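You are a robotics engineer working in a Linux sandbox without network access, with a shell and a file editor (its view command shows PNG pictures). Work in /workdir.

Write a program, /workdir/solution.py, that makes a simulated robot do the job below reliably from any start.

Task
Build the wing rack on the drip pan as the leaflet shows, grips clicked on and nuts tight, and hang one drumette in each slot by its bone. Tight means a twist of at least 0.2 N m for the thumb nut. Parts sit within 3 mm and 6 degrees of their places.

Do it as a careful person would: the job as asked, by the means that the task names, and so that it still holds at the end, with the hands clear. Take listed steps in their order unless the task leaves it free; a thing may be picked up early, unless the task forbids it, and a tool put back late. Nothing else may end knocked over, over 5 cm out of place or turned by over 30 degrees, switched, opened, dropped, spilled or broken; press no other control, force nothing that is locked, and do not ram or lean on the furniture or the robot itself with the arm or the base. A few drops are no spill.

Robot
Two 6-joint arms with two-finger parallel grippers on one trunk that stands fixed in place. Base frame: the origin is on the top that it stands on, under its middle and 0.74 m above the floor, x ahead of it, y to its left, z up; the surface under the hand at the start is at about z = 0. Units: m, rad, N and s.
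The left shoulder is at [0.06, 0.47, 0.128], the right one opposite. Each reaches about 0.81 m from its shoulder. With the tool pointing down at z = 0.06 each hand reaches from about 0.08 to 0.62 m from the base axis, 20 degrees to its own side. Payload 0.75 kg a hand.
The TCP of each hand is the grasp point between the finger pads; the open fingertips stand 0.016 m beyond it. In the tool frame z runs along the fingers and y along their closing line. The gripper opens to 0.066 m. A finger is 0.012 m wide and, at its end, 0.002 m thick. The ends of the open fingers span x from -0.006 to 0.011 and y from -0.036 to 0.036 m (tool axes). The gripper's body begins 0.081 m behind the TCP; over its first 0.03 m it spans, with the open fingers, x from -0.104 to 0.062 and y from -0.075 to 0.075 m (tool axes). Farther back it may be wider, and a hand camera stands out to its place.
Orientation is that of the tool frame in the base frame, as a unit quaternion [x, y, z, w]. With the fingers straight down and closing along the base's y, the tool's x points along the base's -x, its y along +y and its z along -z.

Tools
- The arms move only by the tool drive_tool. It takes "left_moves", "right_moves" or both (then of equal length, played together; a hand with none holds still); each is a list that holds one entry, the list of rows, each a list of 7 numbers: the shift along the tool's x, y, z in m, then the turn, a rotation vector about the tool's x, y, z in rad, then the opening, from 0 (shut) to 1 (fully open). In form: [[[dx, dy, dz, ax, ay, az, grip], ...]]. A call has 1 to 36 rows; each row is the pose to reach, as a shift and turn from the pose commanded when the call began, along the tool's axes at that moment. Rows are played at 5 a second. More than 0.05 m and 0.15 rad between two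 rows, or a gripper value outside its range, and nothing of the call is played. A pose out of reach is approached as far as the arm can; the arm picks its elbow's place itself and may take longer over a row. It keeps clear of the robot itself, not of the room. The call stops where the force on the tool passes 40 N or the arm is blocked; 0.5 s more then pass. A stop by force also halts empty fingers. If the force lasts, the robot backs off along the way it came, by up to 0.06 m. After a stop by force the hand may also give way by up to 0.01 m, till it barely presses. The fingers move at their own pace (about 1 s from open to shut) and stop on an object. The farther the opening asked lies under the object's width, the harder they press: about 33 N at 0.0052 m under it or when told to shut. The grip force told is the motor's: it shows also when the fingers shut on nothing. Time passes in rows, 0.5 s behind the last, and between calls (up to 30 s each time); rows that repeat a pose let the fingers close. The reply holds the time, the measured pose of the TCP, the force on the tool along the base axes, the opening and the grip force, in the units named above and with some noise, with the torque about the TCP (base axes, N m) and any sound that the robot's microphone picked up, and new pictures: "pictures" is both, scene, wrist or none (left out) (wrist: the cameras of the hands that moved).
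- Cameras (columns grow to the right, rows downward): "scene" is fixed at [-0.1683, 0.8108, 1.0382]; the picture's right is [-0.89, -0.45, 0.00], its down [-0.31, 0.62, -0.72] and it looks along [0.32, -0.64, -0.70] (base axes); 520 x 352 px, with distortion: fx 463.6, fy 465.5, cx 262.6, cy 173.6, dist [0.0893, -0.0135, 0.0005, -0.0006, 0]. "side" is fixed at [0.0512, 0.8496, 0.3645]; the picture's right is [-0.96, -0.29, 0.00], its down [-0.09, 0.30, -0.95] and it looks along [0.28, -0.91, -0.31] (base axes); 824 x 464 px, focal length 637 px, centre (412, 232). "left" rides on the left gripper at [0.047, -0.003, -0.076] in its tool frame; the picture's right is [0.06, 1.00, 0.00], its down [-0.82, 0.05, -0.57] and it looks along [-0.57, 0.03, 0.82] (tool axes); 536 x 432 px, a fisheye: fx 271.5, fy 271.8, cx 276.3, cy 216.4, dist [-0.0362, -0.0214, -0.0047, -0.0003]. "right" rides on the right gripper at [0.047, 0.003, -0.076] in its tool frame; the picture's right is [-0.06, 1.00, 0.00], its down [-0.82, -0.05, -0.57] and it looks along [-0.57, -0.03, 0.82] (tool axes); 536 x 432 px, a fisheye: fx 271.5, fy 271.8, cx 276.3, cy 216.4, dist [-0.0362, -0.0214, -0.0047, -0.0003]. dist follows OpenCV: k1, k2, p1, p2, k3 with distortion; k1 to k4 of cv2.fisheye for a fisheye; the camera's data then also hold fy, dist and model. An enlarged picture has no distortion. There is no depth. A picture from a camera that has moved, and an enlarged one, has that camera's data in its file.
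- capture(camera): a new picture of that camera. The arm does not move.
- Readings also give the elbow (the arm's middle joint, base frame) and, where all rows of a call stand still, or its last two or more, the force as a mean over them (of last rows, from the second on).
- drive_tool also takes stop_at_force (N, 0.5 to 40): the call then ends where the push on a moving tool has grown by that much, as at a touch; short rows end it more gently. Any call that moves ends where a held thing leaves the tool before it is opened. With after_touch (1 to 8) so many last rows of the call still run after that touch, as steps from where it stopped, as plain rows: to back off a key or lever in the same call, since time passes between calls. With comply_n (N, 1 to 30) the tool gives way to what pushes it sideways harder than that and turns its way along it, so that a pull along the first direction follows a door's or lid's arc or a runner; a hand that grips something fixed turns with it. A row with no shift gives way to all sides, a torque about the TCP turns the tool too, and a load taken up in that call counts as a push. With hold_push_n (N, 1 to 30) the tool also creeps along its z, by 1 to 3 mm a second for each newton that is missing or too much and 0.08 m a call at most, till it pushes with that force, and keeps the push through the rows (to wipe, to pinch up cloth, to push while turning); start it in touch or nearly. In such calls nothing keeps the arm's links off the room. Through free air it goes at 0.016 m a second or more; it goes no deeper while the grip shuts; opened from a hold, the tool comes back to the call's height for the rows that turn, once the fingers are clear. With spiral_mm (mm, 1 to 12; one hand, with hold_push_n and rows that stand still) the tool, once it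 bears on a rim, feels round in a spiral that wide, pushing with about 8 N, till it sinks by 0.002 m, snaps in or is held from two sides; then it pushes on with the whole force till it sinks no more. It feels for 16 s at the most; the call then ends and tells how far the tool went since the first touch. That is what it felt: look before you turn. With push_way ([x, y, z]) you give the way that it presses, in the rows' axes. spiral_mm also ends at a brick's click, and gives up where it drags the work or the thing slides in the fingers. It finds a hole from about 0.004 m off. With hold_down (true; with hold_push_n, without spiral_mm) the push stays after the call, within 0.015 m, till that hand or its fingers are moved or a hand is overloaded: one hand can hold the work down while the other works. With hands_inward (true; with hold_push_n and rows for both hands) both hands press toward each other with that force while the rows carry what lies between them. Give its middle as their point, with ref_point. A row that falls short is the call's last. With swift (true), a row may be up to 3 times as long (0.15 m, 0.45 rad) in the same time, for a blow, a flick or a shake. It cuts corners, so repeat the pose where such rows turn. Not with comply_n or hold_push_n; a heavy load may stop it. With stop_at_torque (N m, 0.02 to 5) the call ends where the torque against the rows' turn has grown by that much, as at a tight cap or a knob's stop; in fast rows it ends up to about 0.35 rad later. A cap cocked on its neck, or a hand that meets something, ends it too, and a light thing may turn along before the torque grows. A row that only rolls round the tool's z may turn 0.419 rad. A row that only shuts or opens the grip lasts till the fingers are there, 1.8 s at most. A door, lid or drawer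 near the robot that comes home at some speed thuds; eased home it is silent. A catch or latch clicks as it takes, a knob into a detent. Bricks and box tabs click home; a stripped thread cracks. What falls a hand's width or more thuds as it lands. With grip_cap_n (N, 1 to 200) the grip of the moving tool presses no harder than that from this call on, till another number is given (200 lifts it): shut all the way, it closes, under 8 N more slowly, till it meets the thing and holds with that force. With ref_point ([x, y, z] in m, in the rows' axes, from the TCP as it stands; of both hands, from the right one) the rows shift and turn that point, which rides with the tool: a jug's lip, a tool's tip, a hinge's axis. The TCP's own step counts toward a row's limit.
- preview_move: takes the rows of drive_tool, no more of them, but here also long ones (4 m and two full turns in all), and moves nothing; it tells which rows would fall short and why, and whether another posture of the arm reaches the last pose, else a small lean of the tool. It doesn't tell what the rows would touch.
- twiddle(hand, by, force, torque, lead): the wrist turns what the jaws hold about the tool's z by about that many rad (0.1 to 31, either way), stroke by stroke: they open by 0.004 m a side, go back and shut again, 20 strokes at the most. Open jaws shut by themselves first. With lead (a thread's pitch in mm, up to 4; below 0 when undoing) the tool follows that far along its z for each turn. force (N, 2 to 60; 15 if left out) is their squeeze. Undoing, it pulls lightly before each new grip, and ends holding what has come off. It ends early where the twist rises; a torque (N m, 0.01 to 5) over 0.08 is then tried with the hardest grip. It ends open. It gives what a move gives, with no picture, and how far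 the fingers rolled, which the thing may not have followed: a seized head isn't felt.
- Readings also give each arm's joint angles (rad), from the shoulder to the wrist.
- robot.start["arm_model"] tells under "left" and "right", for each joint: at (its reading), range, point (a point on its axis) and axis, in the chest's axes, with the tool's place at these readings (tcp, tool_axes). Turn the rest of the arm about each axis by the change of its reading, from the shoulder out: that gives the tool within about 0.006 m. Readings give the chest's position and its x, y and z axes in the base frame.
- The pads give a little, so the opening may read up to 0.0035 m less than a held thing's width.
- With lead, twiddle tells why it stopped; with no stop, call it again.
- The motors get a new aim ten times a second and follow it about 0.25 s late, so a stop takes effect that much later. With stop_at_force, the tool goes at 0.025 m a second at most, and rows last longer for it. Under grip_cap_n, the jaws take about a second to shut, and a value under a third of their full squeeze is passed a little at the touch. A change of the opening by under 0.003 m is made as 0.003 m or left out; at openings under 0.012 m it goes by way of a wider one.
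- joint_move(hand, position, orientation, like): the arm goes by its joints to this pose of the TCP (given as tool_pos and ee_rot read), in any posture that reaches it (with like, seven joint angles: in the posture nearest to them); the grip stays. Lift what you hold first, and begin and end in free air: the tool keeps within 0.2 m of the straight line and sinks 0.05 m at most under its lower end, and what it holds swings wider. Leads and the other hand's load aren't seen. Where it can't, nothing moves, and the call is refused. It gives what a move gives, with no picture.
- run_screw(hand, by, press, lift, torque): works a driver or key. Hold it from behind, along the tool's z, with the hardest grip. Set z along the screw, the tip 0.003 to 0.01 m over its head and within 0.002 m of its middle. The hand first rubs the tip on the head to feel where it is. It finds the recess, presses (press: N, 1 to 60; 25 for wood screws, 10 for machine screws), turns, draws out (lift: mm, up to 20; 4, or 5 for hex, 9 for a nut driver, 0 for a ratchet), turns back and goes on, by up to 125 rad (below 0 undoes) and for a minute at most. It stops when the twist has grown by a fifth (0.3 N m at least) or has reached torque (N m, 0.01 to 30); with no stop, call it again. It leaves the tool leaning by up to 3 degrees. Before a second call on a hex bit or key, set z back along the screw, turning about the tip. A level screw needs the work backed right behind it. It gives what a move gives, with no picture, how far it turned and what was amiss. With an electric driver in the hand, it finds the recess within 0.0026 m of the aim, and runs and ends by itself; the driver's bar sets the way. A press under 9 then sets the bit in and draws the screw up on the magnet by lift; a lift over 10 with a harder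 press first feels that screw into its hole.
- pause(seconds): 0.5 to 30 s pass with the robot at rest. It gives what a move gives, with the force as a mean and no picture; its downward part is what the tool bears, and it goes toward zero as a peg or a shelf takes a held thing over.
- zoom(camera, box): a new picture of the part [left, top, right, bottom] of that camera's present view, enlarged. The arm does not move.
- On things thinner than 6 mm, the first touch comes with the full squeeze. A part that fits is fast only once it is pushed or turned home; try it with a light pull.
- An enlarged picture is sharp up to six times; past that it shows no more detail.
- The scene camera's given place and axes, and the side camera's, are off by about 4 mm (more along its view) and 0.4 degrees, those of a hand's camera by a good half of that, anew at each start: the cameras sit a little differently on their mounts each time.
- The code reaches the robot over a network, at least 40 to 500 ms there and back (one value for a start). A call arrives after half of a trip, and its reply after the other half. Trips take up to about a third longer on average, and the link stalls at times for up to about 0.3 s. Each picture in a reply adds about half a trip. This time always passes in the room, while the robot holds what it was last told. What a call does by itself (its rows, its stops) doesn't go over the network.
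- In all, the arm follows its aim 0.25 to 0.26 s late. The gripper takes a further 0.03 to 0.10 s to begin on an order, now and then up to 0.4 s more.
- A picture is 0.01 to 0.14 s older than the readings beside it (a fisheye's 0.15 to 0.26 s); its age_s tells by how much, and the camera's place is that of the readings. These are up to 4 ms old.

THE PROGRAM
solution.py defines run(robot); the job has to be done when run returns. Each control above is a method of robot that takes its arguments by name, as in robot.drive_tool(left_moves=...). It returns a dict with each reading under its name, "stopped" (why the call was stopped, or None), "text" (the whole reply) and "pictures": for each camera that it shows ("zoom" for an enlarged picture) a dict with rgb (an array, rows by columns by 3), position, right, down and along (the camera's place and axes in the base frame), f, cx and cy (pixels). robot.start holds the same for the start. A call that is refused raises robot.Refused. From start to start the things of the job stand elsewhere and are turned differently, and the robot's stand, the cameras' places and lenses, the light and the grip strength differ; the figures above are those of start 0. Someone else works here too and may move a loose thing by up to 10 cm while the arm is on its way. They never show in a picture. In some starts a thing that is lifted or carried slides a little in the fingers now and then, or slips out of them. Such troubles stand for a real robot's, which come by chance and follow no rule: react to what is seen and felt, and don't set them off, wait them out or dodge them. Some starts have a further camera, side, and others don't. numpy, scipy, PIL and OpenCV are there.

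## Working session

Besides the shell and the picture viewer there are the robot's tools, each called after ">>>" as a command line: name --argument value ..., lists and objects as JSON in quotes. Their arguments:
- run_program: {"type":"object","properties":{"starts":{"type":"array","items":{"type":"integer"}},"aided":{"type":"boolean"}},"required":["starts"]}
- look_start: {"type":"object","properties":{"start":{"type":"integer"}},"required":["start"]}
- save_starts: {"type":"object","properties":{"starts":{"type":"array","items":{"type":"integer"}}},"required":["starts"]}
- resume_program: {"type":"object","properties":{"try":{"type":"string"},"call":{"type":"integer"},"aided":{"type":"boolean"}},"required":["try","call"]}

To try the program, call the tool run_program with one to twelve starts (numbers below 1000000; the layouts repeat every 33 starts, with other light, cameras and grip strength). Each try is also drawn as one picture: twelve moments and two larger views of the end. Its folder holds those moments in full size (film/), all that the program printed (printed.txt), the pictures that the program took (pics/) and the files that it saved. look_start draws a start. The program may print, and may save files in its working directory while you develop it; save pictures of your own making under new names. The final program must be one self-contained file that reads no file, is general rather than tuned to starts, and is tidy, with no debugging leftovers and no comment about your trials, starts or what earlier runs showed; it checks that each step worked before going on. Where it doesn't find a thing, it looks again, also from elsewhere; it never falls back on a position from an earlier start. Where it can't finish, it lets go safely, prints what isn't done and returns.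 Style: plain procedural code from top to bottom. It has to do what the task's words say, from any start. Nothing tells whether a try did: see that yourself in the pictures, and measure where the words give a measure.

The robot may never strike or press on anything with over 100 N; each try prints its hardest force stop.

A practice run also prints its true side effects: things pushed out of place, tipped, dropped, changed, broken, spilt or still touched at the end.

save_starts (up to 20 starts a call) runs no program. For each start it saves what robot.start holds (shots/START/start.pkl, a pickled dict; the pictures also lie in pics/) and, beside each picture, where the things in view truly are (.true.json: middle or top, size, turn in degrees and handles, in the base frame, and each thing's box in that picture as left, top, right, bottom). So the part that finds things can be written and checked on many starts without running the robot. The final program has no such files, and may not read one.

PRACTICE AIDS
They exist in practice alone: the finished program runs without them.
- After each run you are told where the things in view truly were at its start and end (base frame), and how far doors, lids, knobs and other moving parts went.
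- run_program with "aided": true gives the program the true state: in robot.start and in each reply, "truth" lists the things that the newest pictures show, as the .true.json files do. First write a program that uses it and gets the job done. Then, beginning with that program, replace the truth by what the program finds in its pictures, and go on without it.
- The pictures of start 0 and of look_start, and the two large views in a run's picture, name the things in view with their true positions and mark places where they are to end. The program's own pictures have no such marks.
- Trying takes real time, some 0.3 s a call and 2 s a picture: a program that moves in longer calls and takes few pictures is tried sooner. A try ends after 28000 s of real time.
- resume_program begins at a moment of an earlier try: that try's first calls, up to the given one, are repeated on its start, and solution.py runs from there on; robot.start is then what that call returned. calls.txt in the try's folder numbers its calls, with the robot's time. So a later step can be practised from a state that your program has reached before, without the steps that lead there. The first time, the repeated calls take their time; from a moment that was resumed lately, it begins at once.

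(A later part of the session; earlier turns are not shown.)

```bash
cd /workdir && ls -la . src && wc -l src/* && cat build.sh && cat src/10_base.py
```

```text
.:
total 6008
drwxr-xr-x  9 agent agent    4096 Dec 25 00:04 .
drwxr-xr-x 22 root  root     4096 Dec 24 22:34 ..
drwxr-xr-x  2 agent agent    4096 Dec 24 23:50 __pycache__
-rw-r--r--  1 agent agent    2406 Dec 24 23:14 ba.py
-rw-r--r--  1 agent agent    2094 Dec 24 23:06 ba1.pkl
-rwxr-xr-x  1 agent agent     258 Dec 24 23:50 build.sh
-rw-r--r--  1 agent agent   79377 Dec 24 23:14 cal.pkl
-rw-r--r--  1 agent agent  105591 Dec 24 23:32 cal_007_start0.pkl
-rw-r--r--  1 agent agent  105591 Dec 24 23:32 cal_007_start4.pkl
-rw-r--r--  1 agent agent 3785901 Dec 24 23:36 cal_b0.pkl
-rw-r--r--  1 agent agent 1809465 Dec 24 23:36 cal_b4.pkl
-rw-r--r--  1 agent agent    1423 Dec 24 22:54 cam.py
-rw-r--r--  1 agent agent    1612 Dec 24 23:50 dv.py
-rw-r--r--  1 agent agent    1366 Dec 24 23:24 e4.py
-rw-r--r--  1 agent agent    7222 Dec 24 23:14 edge.py
-rw-r--r--  1 agent agent     670 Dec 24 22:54 explore2.py
-rw-r--r--  1 agent agent    1196 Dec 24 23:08 explore3.py
-rw-r--r--  1 agent agent    1462 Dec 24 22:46 explore_head.py
-rw-r--r--  1 agent agent    1781 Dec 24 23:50 fakebot.py
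-rw-r--r--  1 agent agent    1387 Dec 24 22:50 kin.py
-rw-r--r--  1 agent agent     648 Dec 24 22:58 ld.py
-rw-r--r--  1 agent agent     700 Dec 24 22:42 mont.py
-rw-r--r--  1 agent agent    6077 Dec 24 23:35 ms.py
drwxr-xr-x  2 agent agent    4096 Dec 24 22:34 pics
drwxr-xr-x 17 agent agent    4096 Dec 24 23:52 runs
drwxr-xr-x 35 agent agent    4096 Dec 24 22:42 shots
-rw-r--r--  1 agent agent   51238 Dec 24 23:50 solution.py
drwxr-xr-x  2 agent agent    4096 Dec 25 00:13 src
drwxr-xr-x  3 agent agent    4096 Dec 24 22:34 start0
-rw-r--r--  1 agent agent    1144 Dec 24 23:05 t1.py
-rw-r--r--  1 agent agent    2075 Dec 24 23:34 t10.py
-rw-r--r--  1 agent agent     694 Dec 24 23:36 t11.py
-rw-r--r--  1 agent agent     912 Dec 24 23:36 t12.py
-rw-r--r--  1 agent agent    1238 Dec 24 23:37 t13.py
-rw-r--r--  1 agent agent     825 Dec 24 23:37 t14.py
-rw-r--r--  1 agent agent    1141 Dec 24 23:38 t15.py
-rw-r--r--  1 agent agent     833 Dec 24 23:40 t16.py
-rw-r--r--  1 agent agent    1726 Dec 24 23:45 t17.py
-rw-r--r--  1 agent agent     497 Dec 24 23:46 t18.py
-rw-r--r--  1 agent agent     642 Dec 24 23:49 t19.py
-rw-r--r--  1 agent agent     658 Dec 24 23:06 t2.py
-rw-r--r--  1 agent agent     631 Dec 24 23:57 t20.py
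-rw-r--r--  1 agent agent     387 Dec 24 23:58 t21.py
-rw-r--r--  1 agent agent     786 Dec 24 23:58 t22.py
-rw-r--r--  1 agent agent    1468 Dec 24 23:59 t23.py
-rw-r--r--  1 agent agent    1860 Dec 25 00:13 t24.py
-rw-r--r--  1 agent agent    1155 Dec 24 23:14 t3.py
-rw-r--r--  1 agent agent    2391 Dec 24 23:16 t4.py
-rw-r--r--  1 agent agent    1257 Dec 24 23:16 t5.py
-rw-r--r--  1 agent agent    1132 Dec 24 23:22 t6.py
-rw-r--r--  1 agent agent     811 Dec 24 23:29 t7.py
-rw-r--r--  1 agent agent     571 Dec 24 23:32 t8.py
-rw-r--r--  1 agent agent    1249 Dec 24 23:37 t9.py
drwxr-xr-x  2 agent agent    4096 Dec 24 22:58 v

src:
total 96
drwxr-xr-x 2 agent agent  4096 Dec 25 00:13 .
drwxr-xr-x 9 agent agent  4096 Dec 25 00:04 ..
-rw-r--r-- 1 agent agent  8567 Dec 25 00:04 10_base.py
-rw-r--r-- 1 agent agent 10511 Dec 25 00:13 20_shapes.py
-rw-r--r-- 1 agent agent 12697 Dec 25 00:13 30_vision.py
-rw-r--r-- 1 agent agent 10971 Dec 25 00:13 40_motion.py
-rw-r--r-- 1 agent agent  1598 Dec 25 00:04 45_setup.py
-rw-r--r-- 1 agent agent 12415 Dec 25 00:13 50_find.py
-rw-r--r-- 1 agent agent  6736 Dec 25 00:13 60_handle.py
-rw-r--r-- 1 agent agent  1618 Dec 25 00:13 80_main.py
-rw-r--r-- 1 agent agent  3973 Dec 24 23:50 90_dev.py
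  278 src/10_base.py
  202 src/20_shapes.py
  235 src/30_vision.py
  233 src/40_motion.py
   23 src/45_setup.py
  231 src/50_find.py
  141 src/60_handle.py
   39 src/80_main.py
   92 src/90_dev.py
 1474 total
#!/bin/bash
# build.sh [dev] : joins src into solution.py
cd /workdir
{ for f in src/[0-8]*.py; do cat $f; printf '\n\n'; done; [ "$1" = dev ] && cat src/90_dev.py; [ -n "$2" ] && cat $2; } > solution.py
python -m py_compile solution.py && wc -l solution.py
from functools import lru_cache

import cv2
import numpy as np
from scipy.spatial import ConvexHull
from scipy.spatial.transform import Rotation

MM = 0.001
DEG = np.pi / 180
UP = np.array([0.0, 0.0, 1.0])
HANDS = ("left", "right")
RANDOM = np.random.default_rng(0)

LINK = {}     # the robot and its latest readings
ARM = {}      # per hand: joint model, calibration, what it was told last
BELIEF = {}   # all estimated poses and offsets, with their joint covariance
THINGS = []   # the estimates that stand for things on the table
FIXTURES = []  # (pose, shape) of what never moves


# ---------------------------------------------------------------- geometry

def unit(v):
    v = np.asarray(v, float)
    return v / (np.linalg.norm(v, axis=-1, keepdims=True) + 1e-12)


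def norm(v):
    return float(np.linalg.norm(v))


def skew(v):
    return np.array([[0, -v[2], v[1]], [v[2], 0, -v[0]], [-v[1], v[0], 0.0]])


def turn(vector):
    return cv2.Rodrigues(np.asarray(vector, float))[0]


def turn_vector(rot):
    return Rotation.from_matrix(rot).as_rotvec()


def spin(angle):
    return turn([0, 0, angle])


def wrap(angle, period=2 * np.pi):
    return (angle + period / 2) % period - period / 2


def bearing(v):
    return float(np.arctan2(v[1], v[0]))


def flat(v):
    return np.array([v[0], v[1], 0.0])


def turn_onto(a, b):
    """The rotation vector of the shortest turn from direction a to direction b."""
    axis = np.cross(a, b)
    return unit(axis) * np.arctan2(norm(axis), np.dot(a, b))


def orthonormal(rot):
    u, _, vt = np.linalg.svd(rot)
    return u @ vt


def compose(a, b):
    return a[0] + a[1] @ b[0], a[1] @ b[1]


def inverse(a):
    return -a[1].T @ a[0], a[1].T


def pointing_down(yaw, pitch=0.0):
    """Tool axes. At yaw 0 the camera side faces -x; a positive pitch swings the fingers away from it."""
    return spin(yaw) @ np.diag([-1.0, 1.0, -1.0]) @ turn([0, -pitch, 0])


def yaw_and_lean(rot):
    lean = turn_onto(-UP, rot[:, 2])
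    return bearing(-(turn(-lean) @ rot)[:, 0]), lean


# ---------------------------------------------------------------- kinematics

JOINTS = [0, 1, 3, 4, 5, 6]
WRIST_TO_TCP = 0.2
UPPER_ARM, FOREARM, WRIST_REACH = 0.306, 0.3, 0.599
ELBOW_ROOM = 0.07   # how far outward of its shoulder an elbow may swing: a wall may stand there


def forward(hand, q):
    """Tool position and axes, and each joint's axis and a point on it."""
    model = ARM[hand]["model"]
    rot, shift, axes, points = np.eye(3), np.zeros(3), [], []
    for axis, point, change in zip(model["axis"], model["point"], q - model["at"]):
        axes.append(rot @ axis)
        points.append(rot @ point + shift)
        step = turn(axis * change)
        shift = shift + rot @ (point - step @ point)
        rot = rot @ step
    return rot @ model["tcp"] + shift, rot @ model["rot"], np.array(axes), np.array(points)


def jacobian(axes, points, about):
    return np.vstack([np.cross(axes, about - points).T, axes.T])


def solve_joints(hand, pose, q):
    for _ in range(40):
        pos, rot, axes, points = forward(hand, q)
        error = np.r_[pose[0] - pos, turn_vector(pose[1] @ rot.T)]
        if np.abs(error).max() < 2e-6:
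            break
        jac = jacobian(axes, points, pos)
        step = np.linalg.solve(jac.T @ jac + 1e-6 * np.eye(6), jac.T @ error)
        q = q + step * min(1.0, 0.3 / (np.abs(step).max() + 1e-12))
    return q


def read_pose(hand):
    reading = LINK["reading"]
    return np.array(reading[hand + "_tool_pos"]), Rotation.from_quat(reading[hand + "_ee_rot"]).as_matrix()


def read_joints(hand):
    return solve_joints(hand, read_pose(hand), np.array(LINK["reading"][hand + "_joint angles"])[JOINTS])


def opening(hand):
    return LINK["reading"][hand + "_grip_width"]


def tool_pose(hand):
    """Where the tool truly is, by the readings and the calibration."""
    return forward(hand, read_joints(hand) + ARM[hand]["offsets"]["value"])[:2]


def other(hand):
    return HANDS[hand == "left"]


def side_of(hand):
    return 1 if hand == "left" else -1


def shoulder(hand):
    return ARM[hand]["model"]["point"][1]


def wrist_of(hand, pose):
    return pose[0] - WRIST_TO_TCP * pose[1][:, 2] - shoulder(hand)


def reach_limits(hand, wrist):
    """The least and greatest level distance from the shoulder for a wrist at this height and bearing."""
    back = min(ELBOW_ROOM / max(-side_of(hand) * unit(flat(wrist))[1], 1e-6), 0.16)
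    least = np.sqrt(max(FOREARM ** 2 - (wrist[2] - np.sqrt(UPPER_ARM ** 2 - back ** 2)) ** 2, 0)) - back
    return max(least, 0.125), np.sqrt(max(WRIST_REACH ** 2 - wrist[2] ** 2, 0.02))


def spare_reach(hand, pose):
    wrist = wrist_of(hand, pose)
    least, greatest = reach_limits(hand, wrist)
    return min(norm(wrist[:2]) - least, greatest - norm(wrist[:2]))


def within_reach(hand, pose):
    """The pose, shifted toward or away from the shoulder if the arm needs that."""
    wrist = wrist_of(hand, pose)
    return pose[0] - flat(wrist) + np.clip(norm(wrist[:2]), *reach_limits(hand, wrist)) * unit(flat(wrist)), pose[1]


def roll_of(hand, pose):
    """About how far the wrist has to roll for this pose."""
    return wrap(yaw_and_lean(pose[1])[0] - bearing(wrist_of(hand, pose)))


# ---------------------------------------------------------------- cameras

def camera_pose(picture):
    axes = np.column_stack([picture["right"], picture["down"], picture["along"]])
    return np.array(picture["position"], float), orthonormal(axes)


def to_pixels(lens, points):
    """Points in the camera's axes to pixels."""
    x, y, z = points[..., 0], points[..., 1], points[..., 2]
    if lens.get("model") == "fisheye":
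        radius = np.hypot(x, y) + 1e-9
        angle = np.minimum(np.arctan2(radius, z), 1.35)
        k, square = lens["dist"], angle * angle
        scale = angle * (1 + square * (k[0] + square * (k[1] + square * (k[2] + square * k[3])))) / radius
    else:
        scale = 1 / np.maximum(z, 1e-4)
    return np.stack([lens["f"] * x * scale + lens["cx"], lens.get("fy", lens["f"]) * y * scale + lens["cy"]], -1)


def to_rays(lens, pixels):
    pixels = np.asarray(pixels, float)
    a = (pixels[..., 0] - lens["cx"]) / lens["f"]
    b = (pixels[..., 1] - lens["cy"]) / lens.get("fy", lens["f"])
    if lens.get("model") != "fisheye":
        return unit(np.stack([a, b, np.ones_like(a)], -1))
    bent, k = np.hypot(a, b) + 1e-9, lens["dist"]
    angle = bent
    for _ in range(10):
        square = np.minimum(angle, 1.35) ** 2
        angle = bent / (1 + square * (k[0] + square * (k[1] + square * (k[2] + square * k[3]))))
    return np.stack([a / bent * np.sin(angle), b / bent * np.sin(angle), np.cos(angle)], -1)


# ---------------------------------------------------------------- what is believed

def new_estimate(sigma, **fields):
    size, count = len(BELIEF["cov"]), len(sigma)
    BELIEF["cov"] = np.pad(BELIEF["cov"], (0, count))
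    estimate = dict(fields, index=np.arange(size, size + count))
    BELIEF["estimates"].append(estimate)
    forget(estimate, sigma)
    return estimate


def forget(estimate, sigma):
    """Cut an estimate loose from all others and give it this uncertainty."""
    index, cov = estimate["index"], BELIEF["cov"]
    cov[index, :] = cov[:, index] = 0
    cov[index, index] = np.square(sigma)


def loosen(estimate, sigma):
    index = estimate["index"]
    BELIEF["cov"][index, index] += np.square(sigma)


def doubt(estimate):
    return np.sqrt(np.diag(BELIEF["cov"])[estimate["index"]])


def nudged(value, step):
    if isinstance(value, tuple):
        return value[0] + step[:3], turn(step[3:]) @ value[1]
    return value + step


def spread(xy, z=0.2, yaw=0.0, lean=0.1):
    """Standard deviations of a pose, given in mm and degrees."""
    x, y = np.broadcast_to(xy, 2)
    return np.array([x * MM, y * MM, z * MM, lean * DEG, lean * DEG, max(yaw, 0.01) * DEG])


def new_thing(name, shape):
    THINGS.append(new_estimate(spread(1), name=name, shape=shape, value=None, hand=None, seat=None))
    return THINGS[-1]


def set_thing(thing, pose, sigma, hand=None):
    """Say where a thing is: in the base frame or, with hand, in that tool's frame."""
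    thing["value"], thing["hand"] = (np.array(pose[0], float), pose[1]), hand
    forget(thing, sigma)


def pose_of(thing):
    return compose(tool_pose(thing["hand"]), thing["value"]) if thing["hand"] else thing["value"]


def spot_on(thing, x=0.0, y=0.0, z=0.0):
    pos, rot = pose_of(thing)
    return pos + rot @ [x, y, z]


def heading(thing):
    return bearing(pose_of(thing)[1][:, 0])
```

```bash
cd /workdir && cat src/20_shapes.py src/30_vision.py
```

```text
# ---------------------------------------------------------------- shapes of the parts
# A shape is a table of edge points and a list of convex solids. Sizes are written in mm.
# Each edge point lies between two faces, its side and its cap; its cue tells how the colour
# changes from the cap outward.

POINT, ALONG, SIDE, CAP, CUE = (slice(k, k + 3) for k in range(0, 15, 3))
RADIUS, KIND, FINE = 15, 16, 17
SHARP, SMOOTH, MARKED = 0, 1, 2   # cue only as an outline; shows only as an outline; cue from any side
ANY, DARKER, BRIGHTER = (0, 0, 0), (-0.4, -0.4, -0.2), (0.4, 0.4, 0.2)
WARMER, GREENER = (1.6, 0, -1.0), (0, 0.8, 0.2)


def edge_points(points, side, cap, cue=ANY, radius=0.0, kind=SHARP, fine=False):
    side, cap = (unit(np.broadcast_to(normal, np.shape(points))) for normal in (side, cap))
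    rest = np.tile([*cue, radius * MM, kind, fine], (len(points), 1))
    return np.hstack([(points - radius * (side + cap)) * MM, unit(np.cross(cap, side)), side, cap, rest])


def line(a, b, side, cap, step, **style):
    a, b = np.array(a, float), np.array(b, float)
    count = max(1, round(norm(b - a) / step))
    return edge_points(a + (np.arange(count)[:, None] + 0.5) / count * (b - a), side, cap, **style)


def outward_and_up(pair, outward):
    return pair[0] * outward + pair[1] * UP


def loop(corners, z, step, side=(1, 0), cap=(0, 1), closed=True, **style):
    """A level polygon, counterclockwise; side and cap are given as (outward, upward)."""
    corners = np.c_[corners, np.full(len(corners), z)]
    pairs = list(zip(corners, np.roll(corners, -1, 0)))[:None if closed else -1]
    return np.vstack([line(a, b, *(outward_and_up(face, unit(np.cross(b - a, UP))) for face in (side, cap)),
                           step, **style) for a, b in pairs])


def circle(r, z, count, side=(1, 0), cap=(0, 1), **style):
    angles = (np.arange(count) + 0.5) / count * 2 * np.pi
    outward = np.c_[np.cos(angles), np.sin(angles), np.zeros(count)]
    return edge_points(r * outward + z * UP, outward_and_up(side, outward), outward_and_up(cap, outward), **style)


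def rectangle(x, y, corner=0.0):
    signs = ((1, -1), (1, 1), (-1, 1), (-1, -1))
    arcs = np.linspace(-np.pi / 2, 0, 5 if corner else 1)
    return [(sx * (x - corner) + corner * np.cos(a + k * np.pi / 2), sy * (y - corner) + corner * np.sin(a + k * np.pi / 2))
            for k, (sx, sy) in enumerate(signs) for a in arcs]


def prism(corners, *heights):
    return np.array([(x, y, z) for x, y in corners for z in heights], float)


def lathe(profile, count=32):
    angles = np.arange(count) / count * 2 * np.pi
    return np.array([(r * np.cos(a), r * np.sin(a), z) for r, z in profile for a in angles])


def body_edges(points, step, sharp=True, **style):
    """The edges of the convex body round these points."""
    hull, rows = ConvexHull(points), []
    for face, others in enumerate(hull.neighbors):
        for other in others[others > face]:
            side, cap = hull.equations[face, :3], hull.equations[other, :3]
            if side @ cap < 0.99999:
                a, b = points[np.intersect1d(hull.simplices[face], hull.simplices[other])]
                rows.append(line(a, b, side, cap, step, kind=SHARP if sharp and side @ cap < 0.5 else SMOOTH, **style))
    return np.vstack(rows)


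def shifted(edges, shift=(0, 0, 0), angle=0.0):
    edges = edges.copy()
    edges[:, :12] = (edges[:, :12].reshape(-1, 4, 3) @ spin(angle).T).reshape(-1, 12)
    edges[:, POINT] += np.array(shift) * MM
    return edges


def both_ends(edges):
    edges = np.vstack(edges)
    return np.vstack([edges, shifted(edges, angle=np.pi)])


def make_shape(edges, bodies=()):
    """bulk holds a few points all over the shape, for judging clearances."""
    edges = np.vstack(edges)
    bodies = [np.array(body) * MM for body in bodies]
    solids = [np.unique(ConvexHull(body).equations.round(7), axis=0) for body in bodies]
    balls = [(body.mean(0), np.linalg.norm(body - body.mean(0), axis=1).max() + MM) for body in bodies]
    points = np.vstack(bodies + [edges[:, POINT]])
    bulk = points[np.unique((points / (5 * MM)).round(), axis=0, return_index=True)[1]]
    return dict(edges=edges, solids=solids, balls=balls, bulk=bulk, size=np.linalg.norm(bulk, axis=1).max())


def square(half):
    return rectangle(half, half)


def box(x, y, z):
    return np.array([(a, b, c) for a in x for b in y for c in z], float)


SOCKET_X, SOCKET_TOP, RIB_Y, RIB_TOP, TAB_TOP, RING_TOP, PAN_FLOOR = 136.0, 38.0, 98.0, 26.5, 15.6, 12.3, 3.0
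GRIP_HEIGHT, CUP_HEIGHT, SHOULDER, STUD_TOP, NUT_HEIGHT = 17.5, 28.0, 106.0, 124.0, 15.5
PLATE_TOP, HANDLE_TOP, SLOT_PITCH, SLOT_END, SLOT_SEAT, PLATE_EDGE = 3.0, 16.2, 42.0, 24.0, 29.7, 51.0
KNOB_FOOT, KNOB_TOP = 67.5, 84.0
INWARD, SLOPE_IN, UNDERSIDE = (-1, 0), (-1, 1), (0, -1)


def pan_shape():
    hole = dict(cue=DARKER, kind=MARKED, fine=True)
    socket = np.vstack([loop(square(12.45), SOCKET_TOP, 3), loop(square(9.86), SOCKET_TOP, 3, SLOPE_IN, fine=True),
                        loop(square(8.3), SOCKET_TOP - 2.4, 3, INWARD, SLOPE_IN, **hole)])
    tab = loop([(36, 88), (36, 108), (-36, 108), (-36, 88)], TAB_TOP, 4, closed=False, cue=WARMER, radius=0.5, kind=SMOOTH)
    rib = np.vstack([loop(rectangle(24, 1), RIB_TOP, 4, (1, 1), fine=True),
                     loop(rectangle(24, 2), RIB_TOP - 1.5, 4, (1, 0), (1, 1), **hole)])
    edges = [loop(rectangle(154.6, 84.5, 14), 19.7, 6, cue=WARMER, radius=1, kind=SMOOTH),
             both_ends([shifted(socket, (SOCKET_X, 0, 0)), tab, shifted(rib, (0, RIB_Y, 0))]),
             circle(28.1, RING_TOP, 40, cue=DARKER, kind=MARKED), circle(25, RING_TOP, 40, SLOPE_IN, fine=True),
             circle(23.5, RING_TOP - 1.5, 40, INWARD, SLOPE_IN, **hole)]
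    bodies = [prism(square(12.45), 0, SOCKET_TOP - 3) + (SOCKET_X, 0, 0), box((-35, 35), (84, 107), (12, TAB_TOP - 0.5))]
    return make_shape(edges, [body * (side, side, 1) for body in bodies for side in (1, -1)])


def grip_shape():
    body = prism(rectangle(30.9, 9.15), 0, 12.8)
    return make_shape([loop(rectangle(32.9, 8.9, 3), GRIP_HEIGHT, 2, cue=GREENER, radius=2.4, kind=SMOOTH),
                       body_edges(body, 2, cue=GREENER)],
                      [prism(rectangle(32.4, 8.4), GRIP_HEIGHT - 5, GRIP_HEIGHT - 0.5), body])


def cup_shape():
    wall = lathe([(22.5, 0), (22.5, CUP_HEIGHT)], 48)
    sides = body_edges(wall, 3)
    return make_shape([circle(22.5, CUP_HEIGHT, 60), circle(19.55, CUP_HEIGHT, 60, INWARD),
                       circle(22.5, 0, 60, cap=UNDERSIDE), sides[sides[:, KIND] == SMOOTH]], [wall])


def post_shape():
    shaft, stud = prism(square(8), 0, SHOULDER), lathe([(3, SHOULDER + 1), (3, STUD_TOP - 1), (2.1, STUD_TOP)], 16)
    corner = line([8, 8, 2], [8, 8, SHOULDER - 2], [1, 0, 0], [0, 1, 0], 3, radius=0.3, kind=SMOOTH)
    return make_shape([loop(square(8), SHOULDER, 1.5), loop(square(8), 0, 1.5, cap=UNDERSIDE),
                       body_edges(stud, 1.5, sharp=False), circle(2.1, STUD_TOP, 16, (1, 1), fine=True)]
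                      + [shifted(corner, angle=k * np.pi / 2) for k in range(4)], [shaft, stud])


def nut_shape():
    return make_shape([circle(13.1, NUT_HEIGHT, 48, cue=BRIGHTER), circle(13.1, 4, 48, cap=UNDERSIDE, cue=BRIGHTER),
                       circle(3.1, NUT_HEIGHT, 20, INWARD, cue=DARKER, kind=MARKED, fine=True)],
                      [lathe([(10, 0), (13.1, 4), (13.1, NUT_HEIGHT)], 16)])


def plate_shape():
    end, edge, mouth = 149, PLATE_EDGE, PLATE_EDGE - 7
    corners, teeth = [(end, SLOT_END), (end, mouth), (end - 5, edge)], [end]
    for x in (2.5 - np.arange(6)) * SLOT_PITCH:
        corners += [(x + 10.9, edge), (x + 5.9, mouth), (x + 5.9, SLOT_END),
                    (x - 5.9, SLOT_END), (x - 5.9, mouth), (x - 10.9, edge)]
        teeth += [x + 5.9, x - 5.9]
    corners += [(5 - end, edge), (-end, mouth), (-end, -SLOT_END)]
    hole = shifted(circle(4, PLATE_TOP, 20, INWARD, cue=DARKER, kind=MARKED), (SOCKET_X, 0, 0))
    bodies = [prism(rectangle(59.3, 2.4), 0, HANDLE_TOP), prism(rectangle(end, SLOT_END), 0, PLATE_TOP - 1)]
    bodies += [box(pair, (2 - edge, edge - 2), (0, PLATE_TOP - 1)) for pair in np.reshape(teeth + [-end], (-1, 2))]
    return make_shape([both_ends([loop(corners, PLATE_TOP, 4, closed=False), hole]),
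                       loop(rectangle(59.3, 2.4), HANDLE_TOP, 3.3)], bodies)


def drumette_shape():
    meat = lathe([(10, 0), (15, 5), (17.7, 12), (18, 22), (15.8, 32), (11, 41), (5, 48)], 20)
    neck = lathe([(4.3, 48), (4.3, KNOB_FOOT)], 16)
    knob = lathe([(4.5, KNOB_FOOT), (7.6, 70.3), (9.2, 73.8), (9.2, 77.7), (7.6, 81.2), (4.5, KNOB_TOP)], 20)
    return make_shape([body_edges(meat, 5, sharp=False, cue=GREENER), body_edges(neck, 2.5, sharp=False),
                       body_edges(knob, 1.5, sharp=False)], [meat, neck, knob])


def leaflet_shape():
    """The leaflet on its stand: its outline, its darkest drawing, and the walls behind and beside it."""
    face = np.vstack([loop(rectangle(152.5, 211), 0, 12, cue=DARKER),
                      shifted(loop(rectangle(27.5, 49.5, 4), 0, 4, cue=BRIGHTER, kind=MARKED), (-107, -98.5, 0))])
    face = shifted(face, (152.5, 0, 0))
    face[:, :12] = (face[:, :12].reshape(-1, 4, 3) @ turn([0, -60 * DEG, 0]).T).reshape(-1, 12)
    stand = np.array([(x, y, z) for x, z in ((0, -3), (153, 262), (200, 262), (200, -3)) for y in (-211, 211)], float)
    return make_shape([shifted(face, (0, 0, 3))], [stand, box((200, 300), (-800, 800), (0, 700)), box((-700, 300), (-790, -690), (0, 700))])


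def plain_shape(*bodies):
    """Something that only stands in the way."""
    return make_shape([body_edges(body, 12) for body in bodies], bodies)


@lru_cache(maxsize=None)
def fingers_shape(width):
    """Both fingers in the tool frame, at an opening in whole mm."""
    sections = ((16, (-2.1, 8), 1.5), (-38, (-9, 19), 25), (-81, (-14, 30), 42))
    finger = np.vstack([box(xs, (0, thickness), [z]) for z, xs, thickness in sections])
    knuckle = box((0, 26), (5, 30), (-46, -81))
    return plain_shape(*((body + (0, width / 2, 0)) * (1, side, 1) for body in (finger, knuckle) for side in (1, -1)))


HAND_BODY = plain_shape(box((-104, 62), (-75, 75), (-81, -200)), box((30, 76), (-26, 26), (-64, -120)))
SHAPES = dict(pan=pan_shape(), grip=grip_shape(), cup=cup_shape(), post=post_shape(), plate=plate_shape(),
              nut=nut_shape(), drumette=drumette_shape(), leaflet=leaflet_shape(),
              holder=plain_shape(prism(square(13), 0, 20)))
# ---------------------------------------------------------------- fitting shapes to pictures

SHAKE = spread(0.3, 0.4, 0.08, 0.12)   # what the calibrated arm model misses from one pose to the next


def make_view(hand, picture):
    """A picture with what is needed to compare it with the beliefs."""
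    arm = ARM[hand]
    joints = {h: read_joints(h) for h in HANDS}
    joints[hand] = solve_joints(hand, compose(camera_pose(picture), inverse(arm["given_mount"])), joints[hand])
    lens = {key: picture[key] for key in arm["lens"] if key in picture}
    image = cv2.GaussianBlur(picture["rgb"].astype(np.float32), (0, 0), 0.7)
    return dict(hand=hand, lens=lens, image=image, joints=joints, opening={h: opening(h) for h in HANDS})


def twists_of(pos, rot):
    """How small changes of a pose, given along the axes rot, move things in the base frame."""
    return np.block([[rot, skew(pos) @ rot], [np.zeros((3, 3)), rot]])


def locate(estimate, view, hand):
    """An estimate's pose when the view was taken, and a list of (estimate, twists) that move it."""
    if not hand:
        return estimate["value"], [(estimate, twists_of(estimate["value"][0], np.eye(3)))]
    offsets = ARM[hand]["offsets"]
    pos, rot, axes, points = forward(hand, view["joints"][hand] + offsets["value"])
    moves = [(offsets, jacobian(axes, points, np.zeros(3)))]
    if hand == view["hand"] and "shake" in view:
        moves.append((view["shake"], twists_of(pos, np.eye(3))))
        pos, rot = nudged((pos, rot), view["shake"]["value"])
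    pose = compose((pos, rot), estimate["value"])
    return pose, moves + [(estimate, twists_of(pose[0], rot))]


def eye(view):
    return locate(ARM[view["hand"]]["mount"], view, view["hand"])[0]


def project(view, points, camera=None):
    pos, rot = camera or eye(view)
    return to_pixels(view["lens"], (points - pos) @ rot)


def solids_of(thing, pose, shape):
    """A shape's solids in the base frame, as (thing, planes, middle, radius)."""
    found = []
    for planes, (middle, radius) in zip(shape["solids"], shape["balls"]):
        normals = planes[:, :3] @ pose[1].T
        found.append((thing, np.c_[normals, planes[:, 3] - normals @ pose[0]], pose[0] + pose[1] @ middle, radius))
    return found


def blockers(view):
    """The convex solids that may hide something in this view."""
    placed = [(thing, locate(thing, view, thing["hand"])[0], thing["shape"]) for thing in THINGS if thing["value"] is not None]
    for hand in HANDS:
        pose = forward(hand, view["joints"][hand] + ARM[hand]["offsets"]["value"])[:2]
        placed.append((None, pose, fingers_shape(round(view["opening"][hand] / MM))))
        if hand != view["hand"]:
            placed.append((None, pose, HAND_BODY))
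    return [solid for one in placed + [(None, *fixture) for fixture in FIXTURES] for solid in solids_of(*one)]


def hidden(points, camera, solids, owner=None):
    result = np.zeros(len(points), bool)
    if not solids:
        return result
    middles, radii = np.array([solid[2] for solid in solids]) - camera, np.array([solid[3] for solid in solids])
    near = (middles ** 2).sum(1) - (unit(points - camera) @ middles.T).clip(0) ** 2 < radii ** 2
    for k in np.flatnonzero(near.any(0)):
        (thing, planes), some = solids[k][:2], points[near[:, k]]
        outside = some @ planes[:, :3].T + planes[:, 3] + (0.5 * MM if owner and thing is owner else -0.7 * MM)
        rate = (camera - some) @ planes[:, :3].T
        at = -outside / np.where(np.abs(rate) < 1e-12, 1e-12, rate)
        enter = np.where(rate < 0, at, 0).max(1).clip(0, None)
        leave = np.where(rate >= 0, at, 1).min(1).clip(None, 1)
        result[near[:, k]] |= enter < leave
    return result


def in_picture(view, pixels, margin=4):
    height, width = view["image"].shape[:2]
    inside = ((pixels > margin) & (pixels < [width - 1 - margin, height - 1 - margin])).all(-1)
    if view["lens"].get("model") == "fisheye":
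        inside &= np.hypot(pixels[..., 0] - view["lens"]["cx"], pixels[..., 1] - view["lens"]["cy"]) < 255
    return inside


def expected_edges(view, thing, solids):
    """The edge points of a thing that should show: its own coordinates, pixels, normals and colour cues."""
    edges = thing["shape"]["edges"]
    pos, rot = locate(thing, view, thing["hand"])[0]
    camera = eye(view)
    sight = unit((camera[0] - pos) @ rot - edges[:, POINT])
    side, cap = (sight * edges[:, SIDE]).sum(1), (sight * edges[:, CAP]).sum(1)
    outline = side * cap < 0
    shows = np.where(edges[:, KIND] == SMOOTH, outline, np.maximum(side, cap) > 0.05)
    if view["lens"]["f"] < 400:
        shows &= edges[:, FINE] == 0
    edges, outline = edges[shows], outline[shows]
    outward = unit(np.cross(edges[:, ALONG], sight[shows])) * np.sign(cap[shows])[:, None]
    own = edges[:, POINT] + edges[:, [RADIUS]] * outward
    points = own @ rot.T + pos
    pixels = project(view, points, camera)
    along = project(view, points + 1e-4 * edges[:, ALONG] @ rot.T, camera) - pixels
    normals = unit(along[:, ::-1] * [-1, 1])
    away = project(view, points + 1e-4 * outward @ rot.T, camera) - pixels
    normals *= np.sign((away * normals).sum(1))[:, None]
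    keep = in_picture(view, pixels) & (np.abs((sight[shows] * edges[:, ALONG]).sum(1)) < 0.97)
    keep[keep] = ~hidden(points[keep], camera[0], solids, thing)
    cues = edges[:, CUE] * (outline | (edges[:, KIND] == MARKED))[:, None]
    return own[keep], pixels[keep], normals[keep], cues[keep]


def sample(image, pixels):
    pixels = pixels.astype(np.float32)
    return cv2.remap(image, pixels[..., 0], pixels[..., 1], cv2.INTER_LINEAR, borderMode=cv2.BORDER_REPLICATE)


def edge_peaks(view, pixels, normals, cues, span):
    """Strength and exact place of the edges found along each normal, within span pixels."""
    steps = np.arange(-span - 2, span + 3)
    line = pixels[:, None] + steps[None, :, None] * normals[:, None]
    along = (normals[:, ::-1] * [-1, 1])[:, None]
    profile = sum(sample(view["image"], line + k * along) for k in (-2.6, -1.3, 0, 1.3, 2.6)) / 5
    window = np.ones((1, 9), np.uint8)
    level = cv2.dilate(profile, window) + cv2.erode(profile, window) + 24
    slope = (profile[:, 2:] - profile[:, :-2]) / level[:, 1:-1]
    score = np.where(cues.any(1)[:, None], (slope * cues[:, None]).sum(2), np.sqrt((slope ** 2).mean(2)))
    before, here, after = score[:, :-2], score[:, 1:-1], score[:, 2:]
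    strength = np.where((here >= before) & (here > after) & (here > 0.012), here / (np.abs(here) + 0.04), 0)
    return strength, steps[2:-2] + np.clip(0.5 * (before - after) / (before - 2 * here + after - 1e-9), -0.5, 0.5)


def best_shift(slopes, strength, centre, weight):
    """Annealed random search for the step, in standard deviations, that lays most points on edges."""
    count, size = strength.shape
    _, gains, ways = np.linalg.svd(slopes / np.sqrt(count), full_matrices=False)
    used = max(1, min(10, int((gains > 0.4).sum())))
    gains, ways = gains[:used], ways[:used]
    moves, centre = (ways @ slopes.T).astype(np.float32), ways @ centre
    tries = centre + RANDOM.standard_normal((2400, used))
    tries[0] = 0
    width = max(1.0, norm(gains) / 3)
    for width in list(np.geomspace(width, 0.9, int(np.log(width / 0.9) * 4) + 3)) + [0.9]:
        table = np.zeros(strength.shape, np.float32)
        for k in range(-int(2.5 * width), int(2.5 * width) + 1):
            table = np.maximum(table, np.roll(strength, k, 1) * np.float32(np.exp(-0.5 * (k / width) ** 2)))
        table[:, [0, -1]] = 0
        at = np.clip((tries.astype(np.float32) @ moves + size / 2).astype(np.int32), 0, size - 1)
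        score = table.ravel()[at + np.arange(count) * size] @ weight - 0.5 * ((tries - centre) ** 2).sum(1)
        best = tries[np.argsort(-score)[:70]]
        scatter = RANDOM.standard_normal((70 * 13, used)) / np.sqrt(4 + used * (gains / width) ** 2)
        tries = np.vstack([best, np.repeat(best, 13, 0) + scatter * RANDOM.uniform(0.3, 1.5, (70 * 13, 1))])
    return best[0] @ ways


def compare(views, things, solids, columns):
    """For each view and thing: the expected edges, and how far each moves with every estimated number."""
    found = []
    for view, blocking in zip(views, solids):
        camera, camera_moves = locate(ARM[view["hand"]]["mount"], view, view["hand"])
        for number, thing in enumerate(things):
            own, pixels, normals, cues = expected_edges(view, thing, blocking)
            if not len(own):
                continue
            (pos, rot), moves = locate(thing, view, thing["hand"])
            points = own @ rot.T + pos
            rate = np.stack([((project(view, points + 1e-5 * axis, camera) - pixels) * normals).sum(1) * 1e5
                             for axis in np.eye(3)], 1)
            twists = np.zeros((6, len(BELIEF["cov"])))
            for sign, movers in ((1, moves), (-1, camera_moves)):
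                for estimate, twist in movers:
                    twists[:, estimate["index"]] += sign * twist
            slopes = np.c_[rate, np.cross(points, rate)] @ twists[:, columns]
            found.append(dict(view=view, number=number, pixels=pixels, normals=normals, cues=cues, slopes=slopes))
    return found


def fit(views, things, need=None):
    """Fit things to views. Returns each one's share of edges found; the beliefs change only if all have their need."""
    kept = len(BELIEF["estimates"]), len(BELIEF["cov"])
    shakes = {}
    for view in views:
        key = view["hand"], tuple(view["joints"][view["hand"]].round(3))
        view["shake"] = shakes[key] = shakes.get(key) or new_estimate(SHAKE, value=np.zeros(6))
    hands = sorted({view["hand"] for view in views} | {thing["hand"] for thing in things if thing["hand"]})
    active = list(things) + list(shakes.values()) + [ARM[hand][part] for hand in hands for part in ("offsets", "mount")]
    columns = np.concatenate([estimate["index"] for estimate in active])
    before = [estimate["value"] for estimate in active]
    root = np.linalg.cholesky(BELIEF["cov"][np.ix_(columns, columns)])
    shift, information = np.zeros(len(columns)), np.eye(len(columns))
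    shares, counts = np.zeros(len(things)), np.zeros(len(things))
    for width in (None, None, 2.0, 1.3, 1.0):
        if width != 1.3:
            solids = [blockers(view) for view in views]
        found = compare(views, things, solids, columns)
        if not found:
            break
        slopes = np.vstack([item["slopes"] for item in found]) @ root
        number = np.concatenate([np.full(len(item["pixels"]), item["number"]) for item in found])
        reach = np.percentile(np.linalg.norm(slopes, axis=1), 80)
        span = 5 if width else int(np.clip(3 * reach, 6, 70))
        peaks = [edge_peaks(item["view"], item["pixels"], item["normals"], item["cues"], span) for item in found]
        strength, place = (np.vstack(part) for part in zip(*peaks))
        counts = np.bincount(number, minlength=len(things))
        if width is None:
            weight = np.minimum(0.4, 50 / counts[number]).astype(np.float32)
            shift = shift + best_shift(slopes, strength, -shift, weight)
        else:
            step, rows = np.zeros(len(columns)), np.arange(len(slopes))
            for _ in range(3):
                near = strength * np.exp(-0.5 * ((place - (slopes @ step)[:, None]) / width) ** 2)
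                pick = near.argmax(1)
                weight = near[rows, pick] * np.minimum(2.0, 150 / counts[number])
                information = np.eye(len(columns)) + slopes.T @ (slopes * weight[:, None])
                step = np.linalg.solve(information, slopes.T @ (weight * place[rows, pick]) - shift)
            shift = shift + step
            shares = np.bincount(number, near[rows, pick], len(things)) / np.maximum(counts, 25)
        steps = np.split(root @ shift, np.cumsum([len(estimate["index"]) for estimate in active]))
        for estimate, value, step in zip(active, before, steps):
            estimate["value"] = nudged(value, step)
    for estimate, value in zip(active, before):
        estimate["value"] = value
    if need is not None and (shares >= need).all():
        gain = np.linalg.solve(root, BELIEF["cov"][columns]).T
        for estimate in BELIEF["estimates"]:
            if estimate["value"] is not None:
                estimate["value"] = nudged(estimate["value"], gain[estimate["index"]] @ shift)
        BELIEF["cov"] = BELIEF["cov"] - gain @ (np.eye(len(columns)) - np.linalg.inv(information)) @ gain.T
    for view in views:
        del view["shake"]
    del BELIEF["estimates"][kept[0]:]
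    BELIEF["cov"] = BELIEF["cov"][:kept[1], :kept[1]].copy()
    return shares
```

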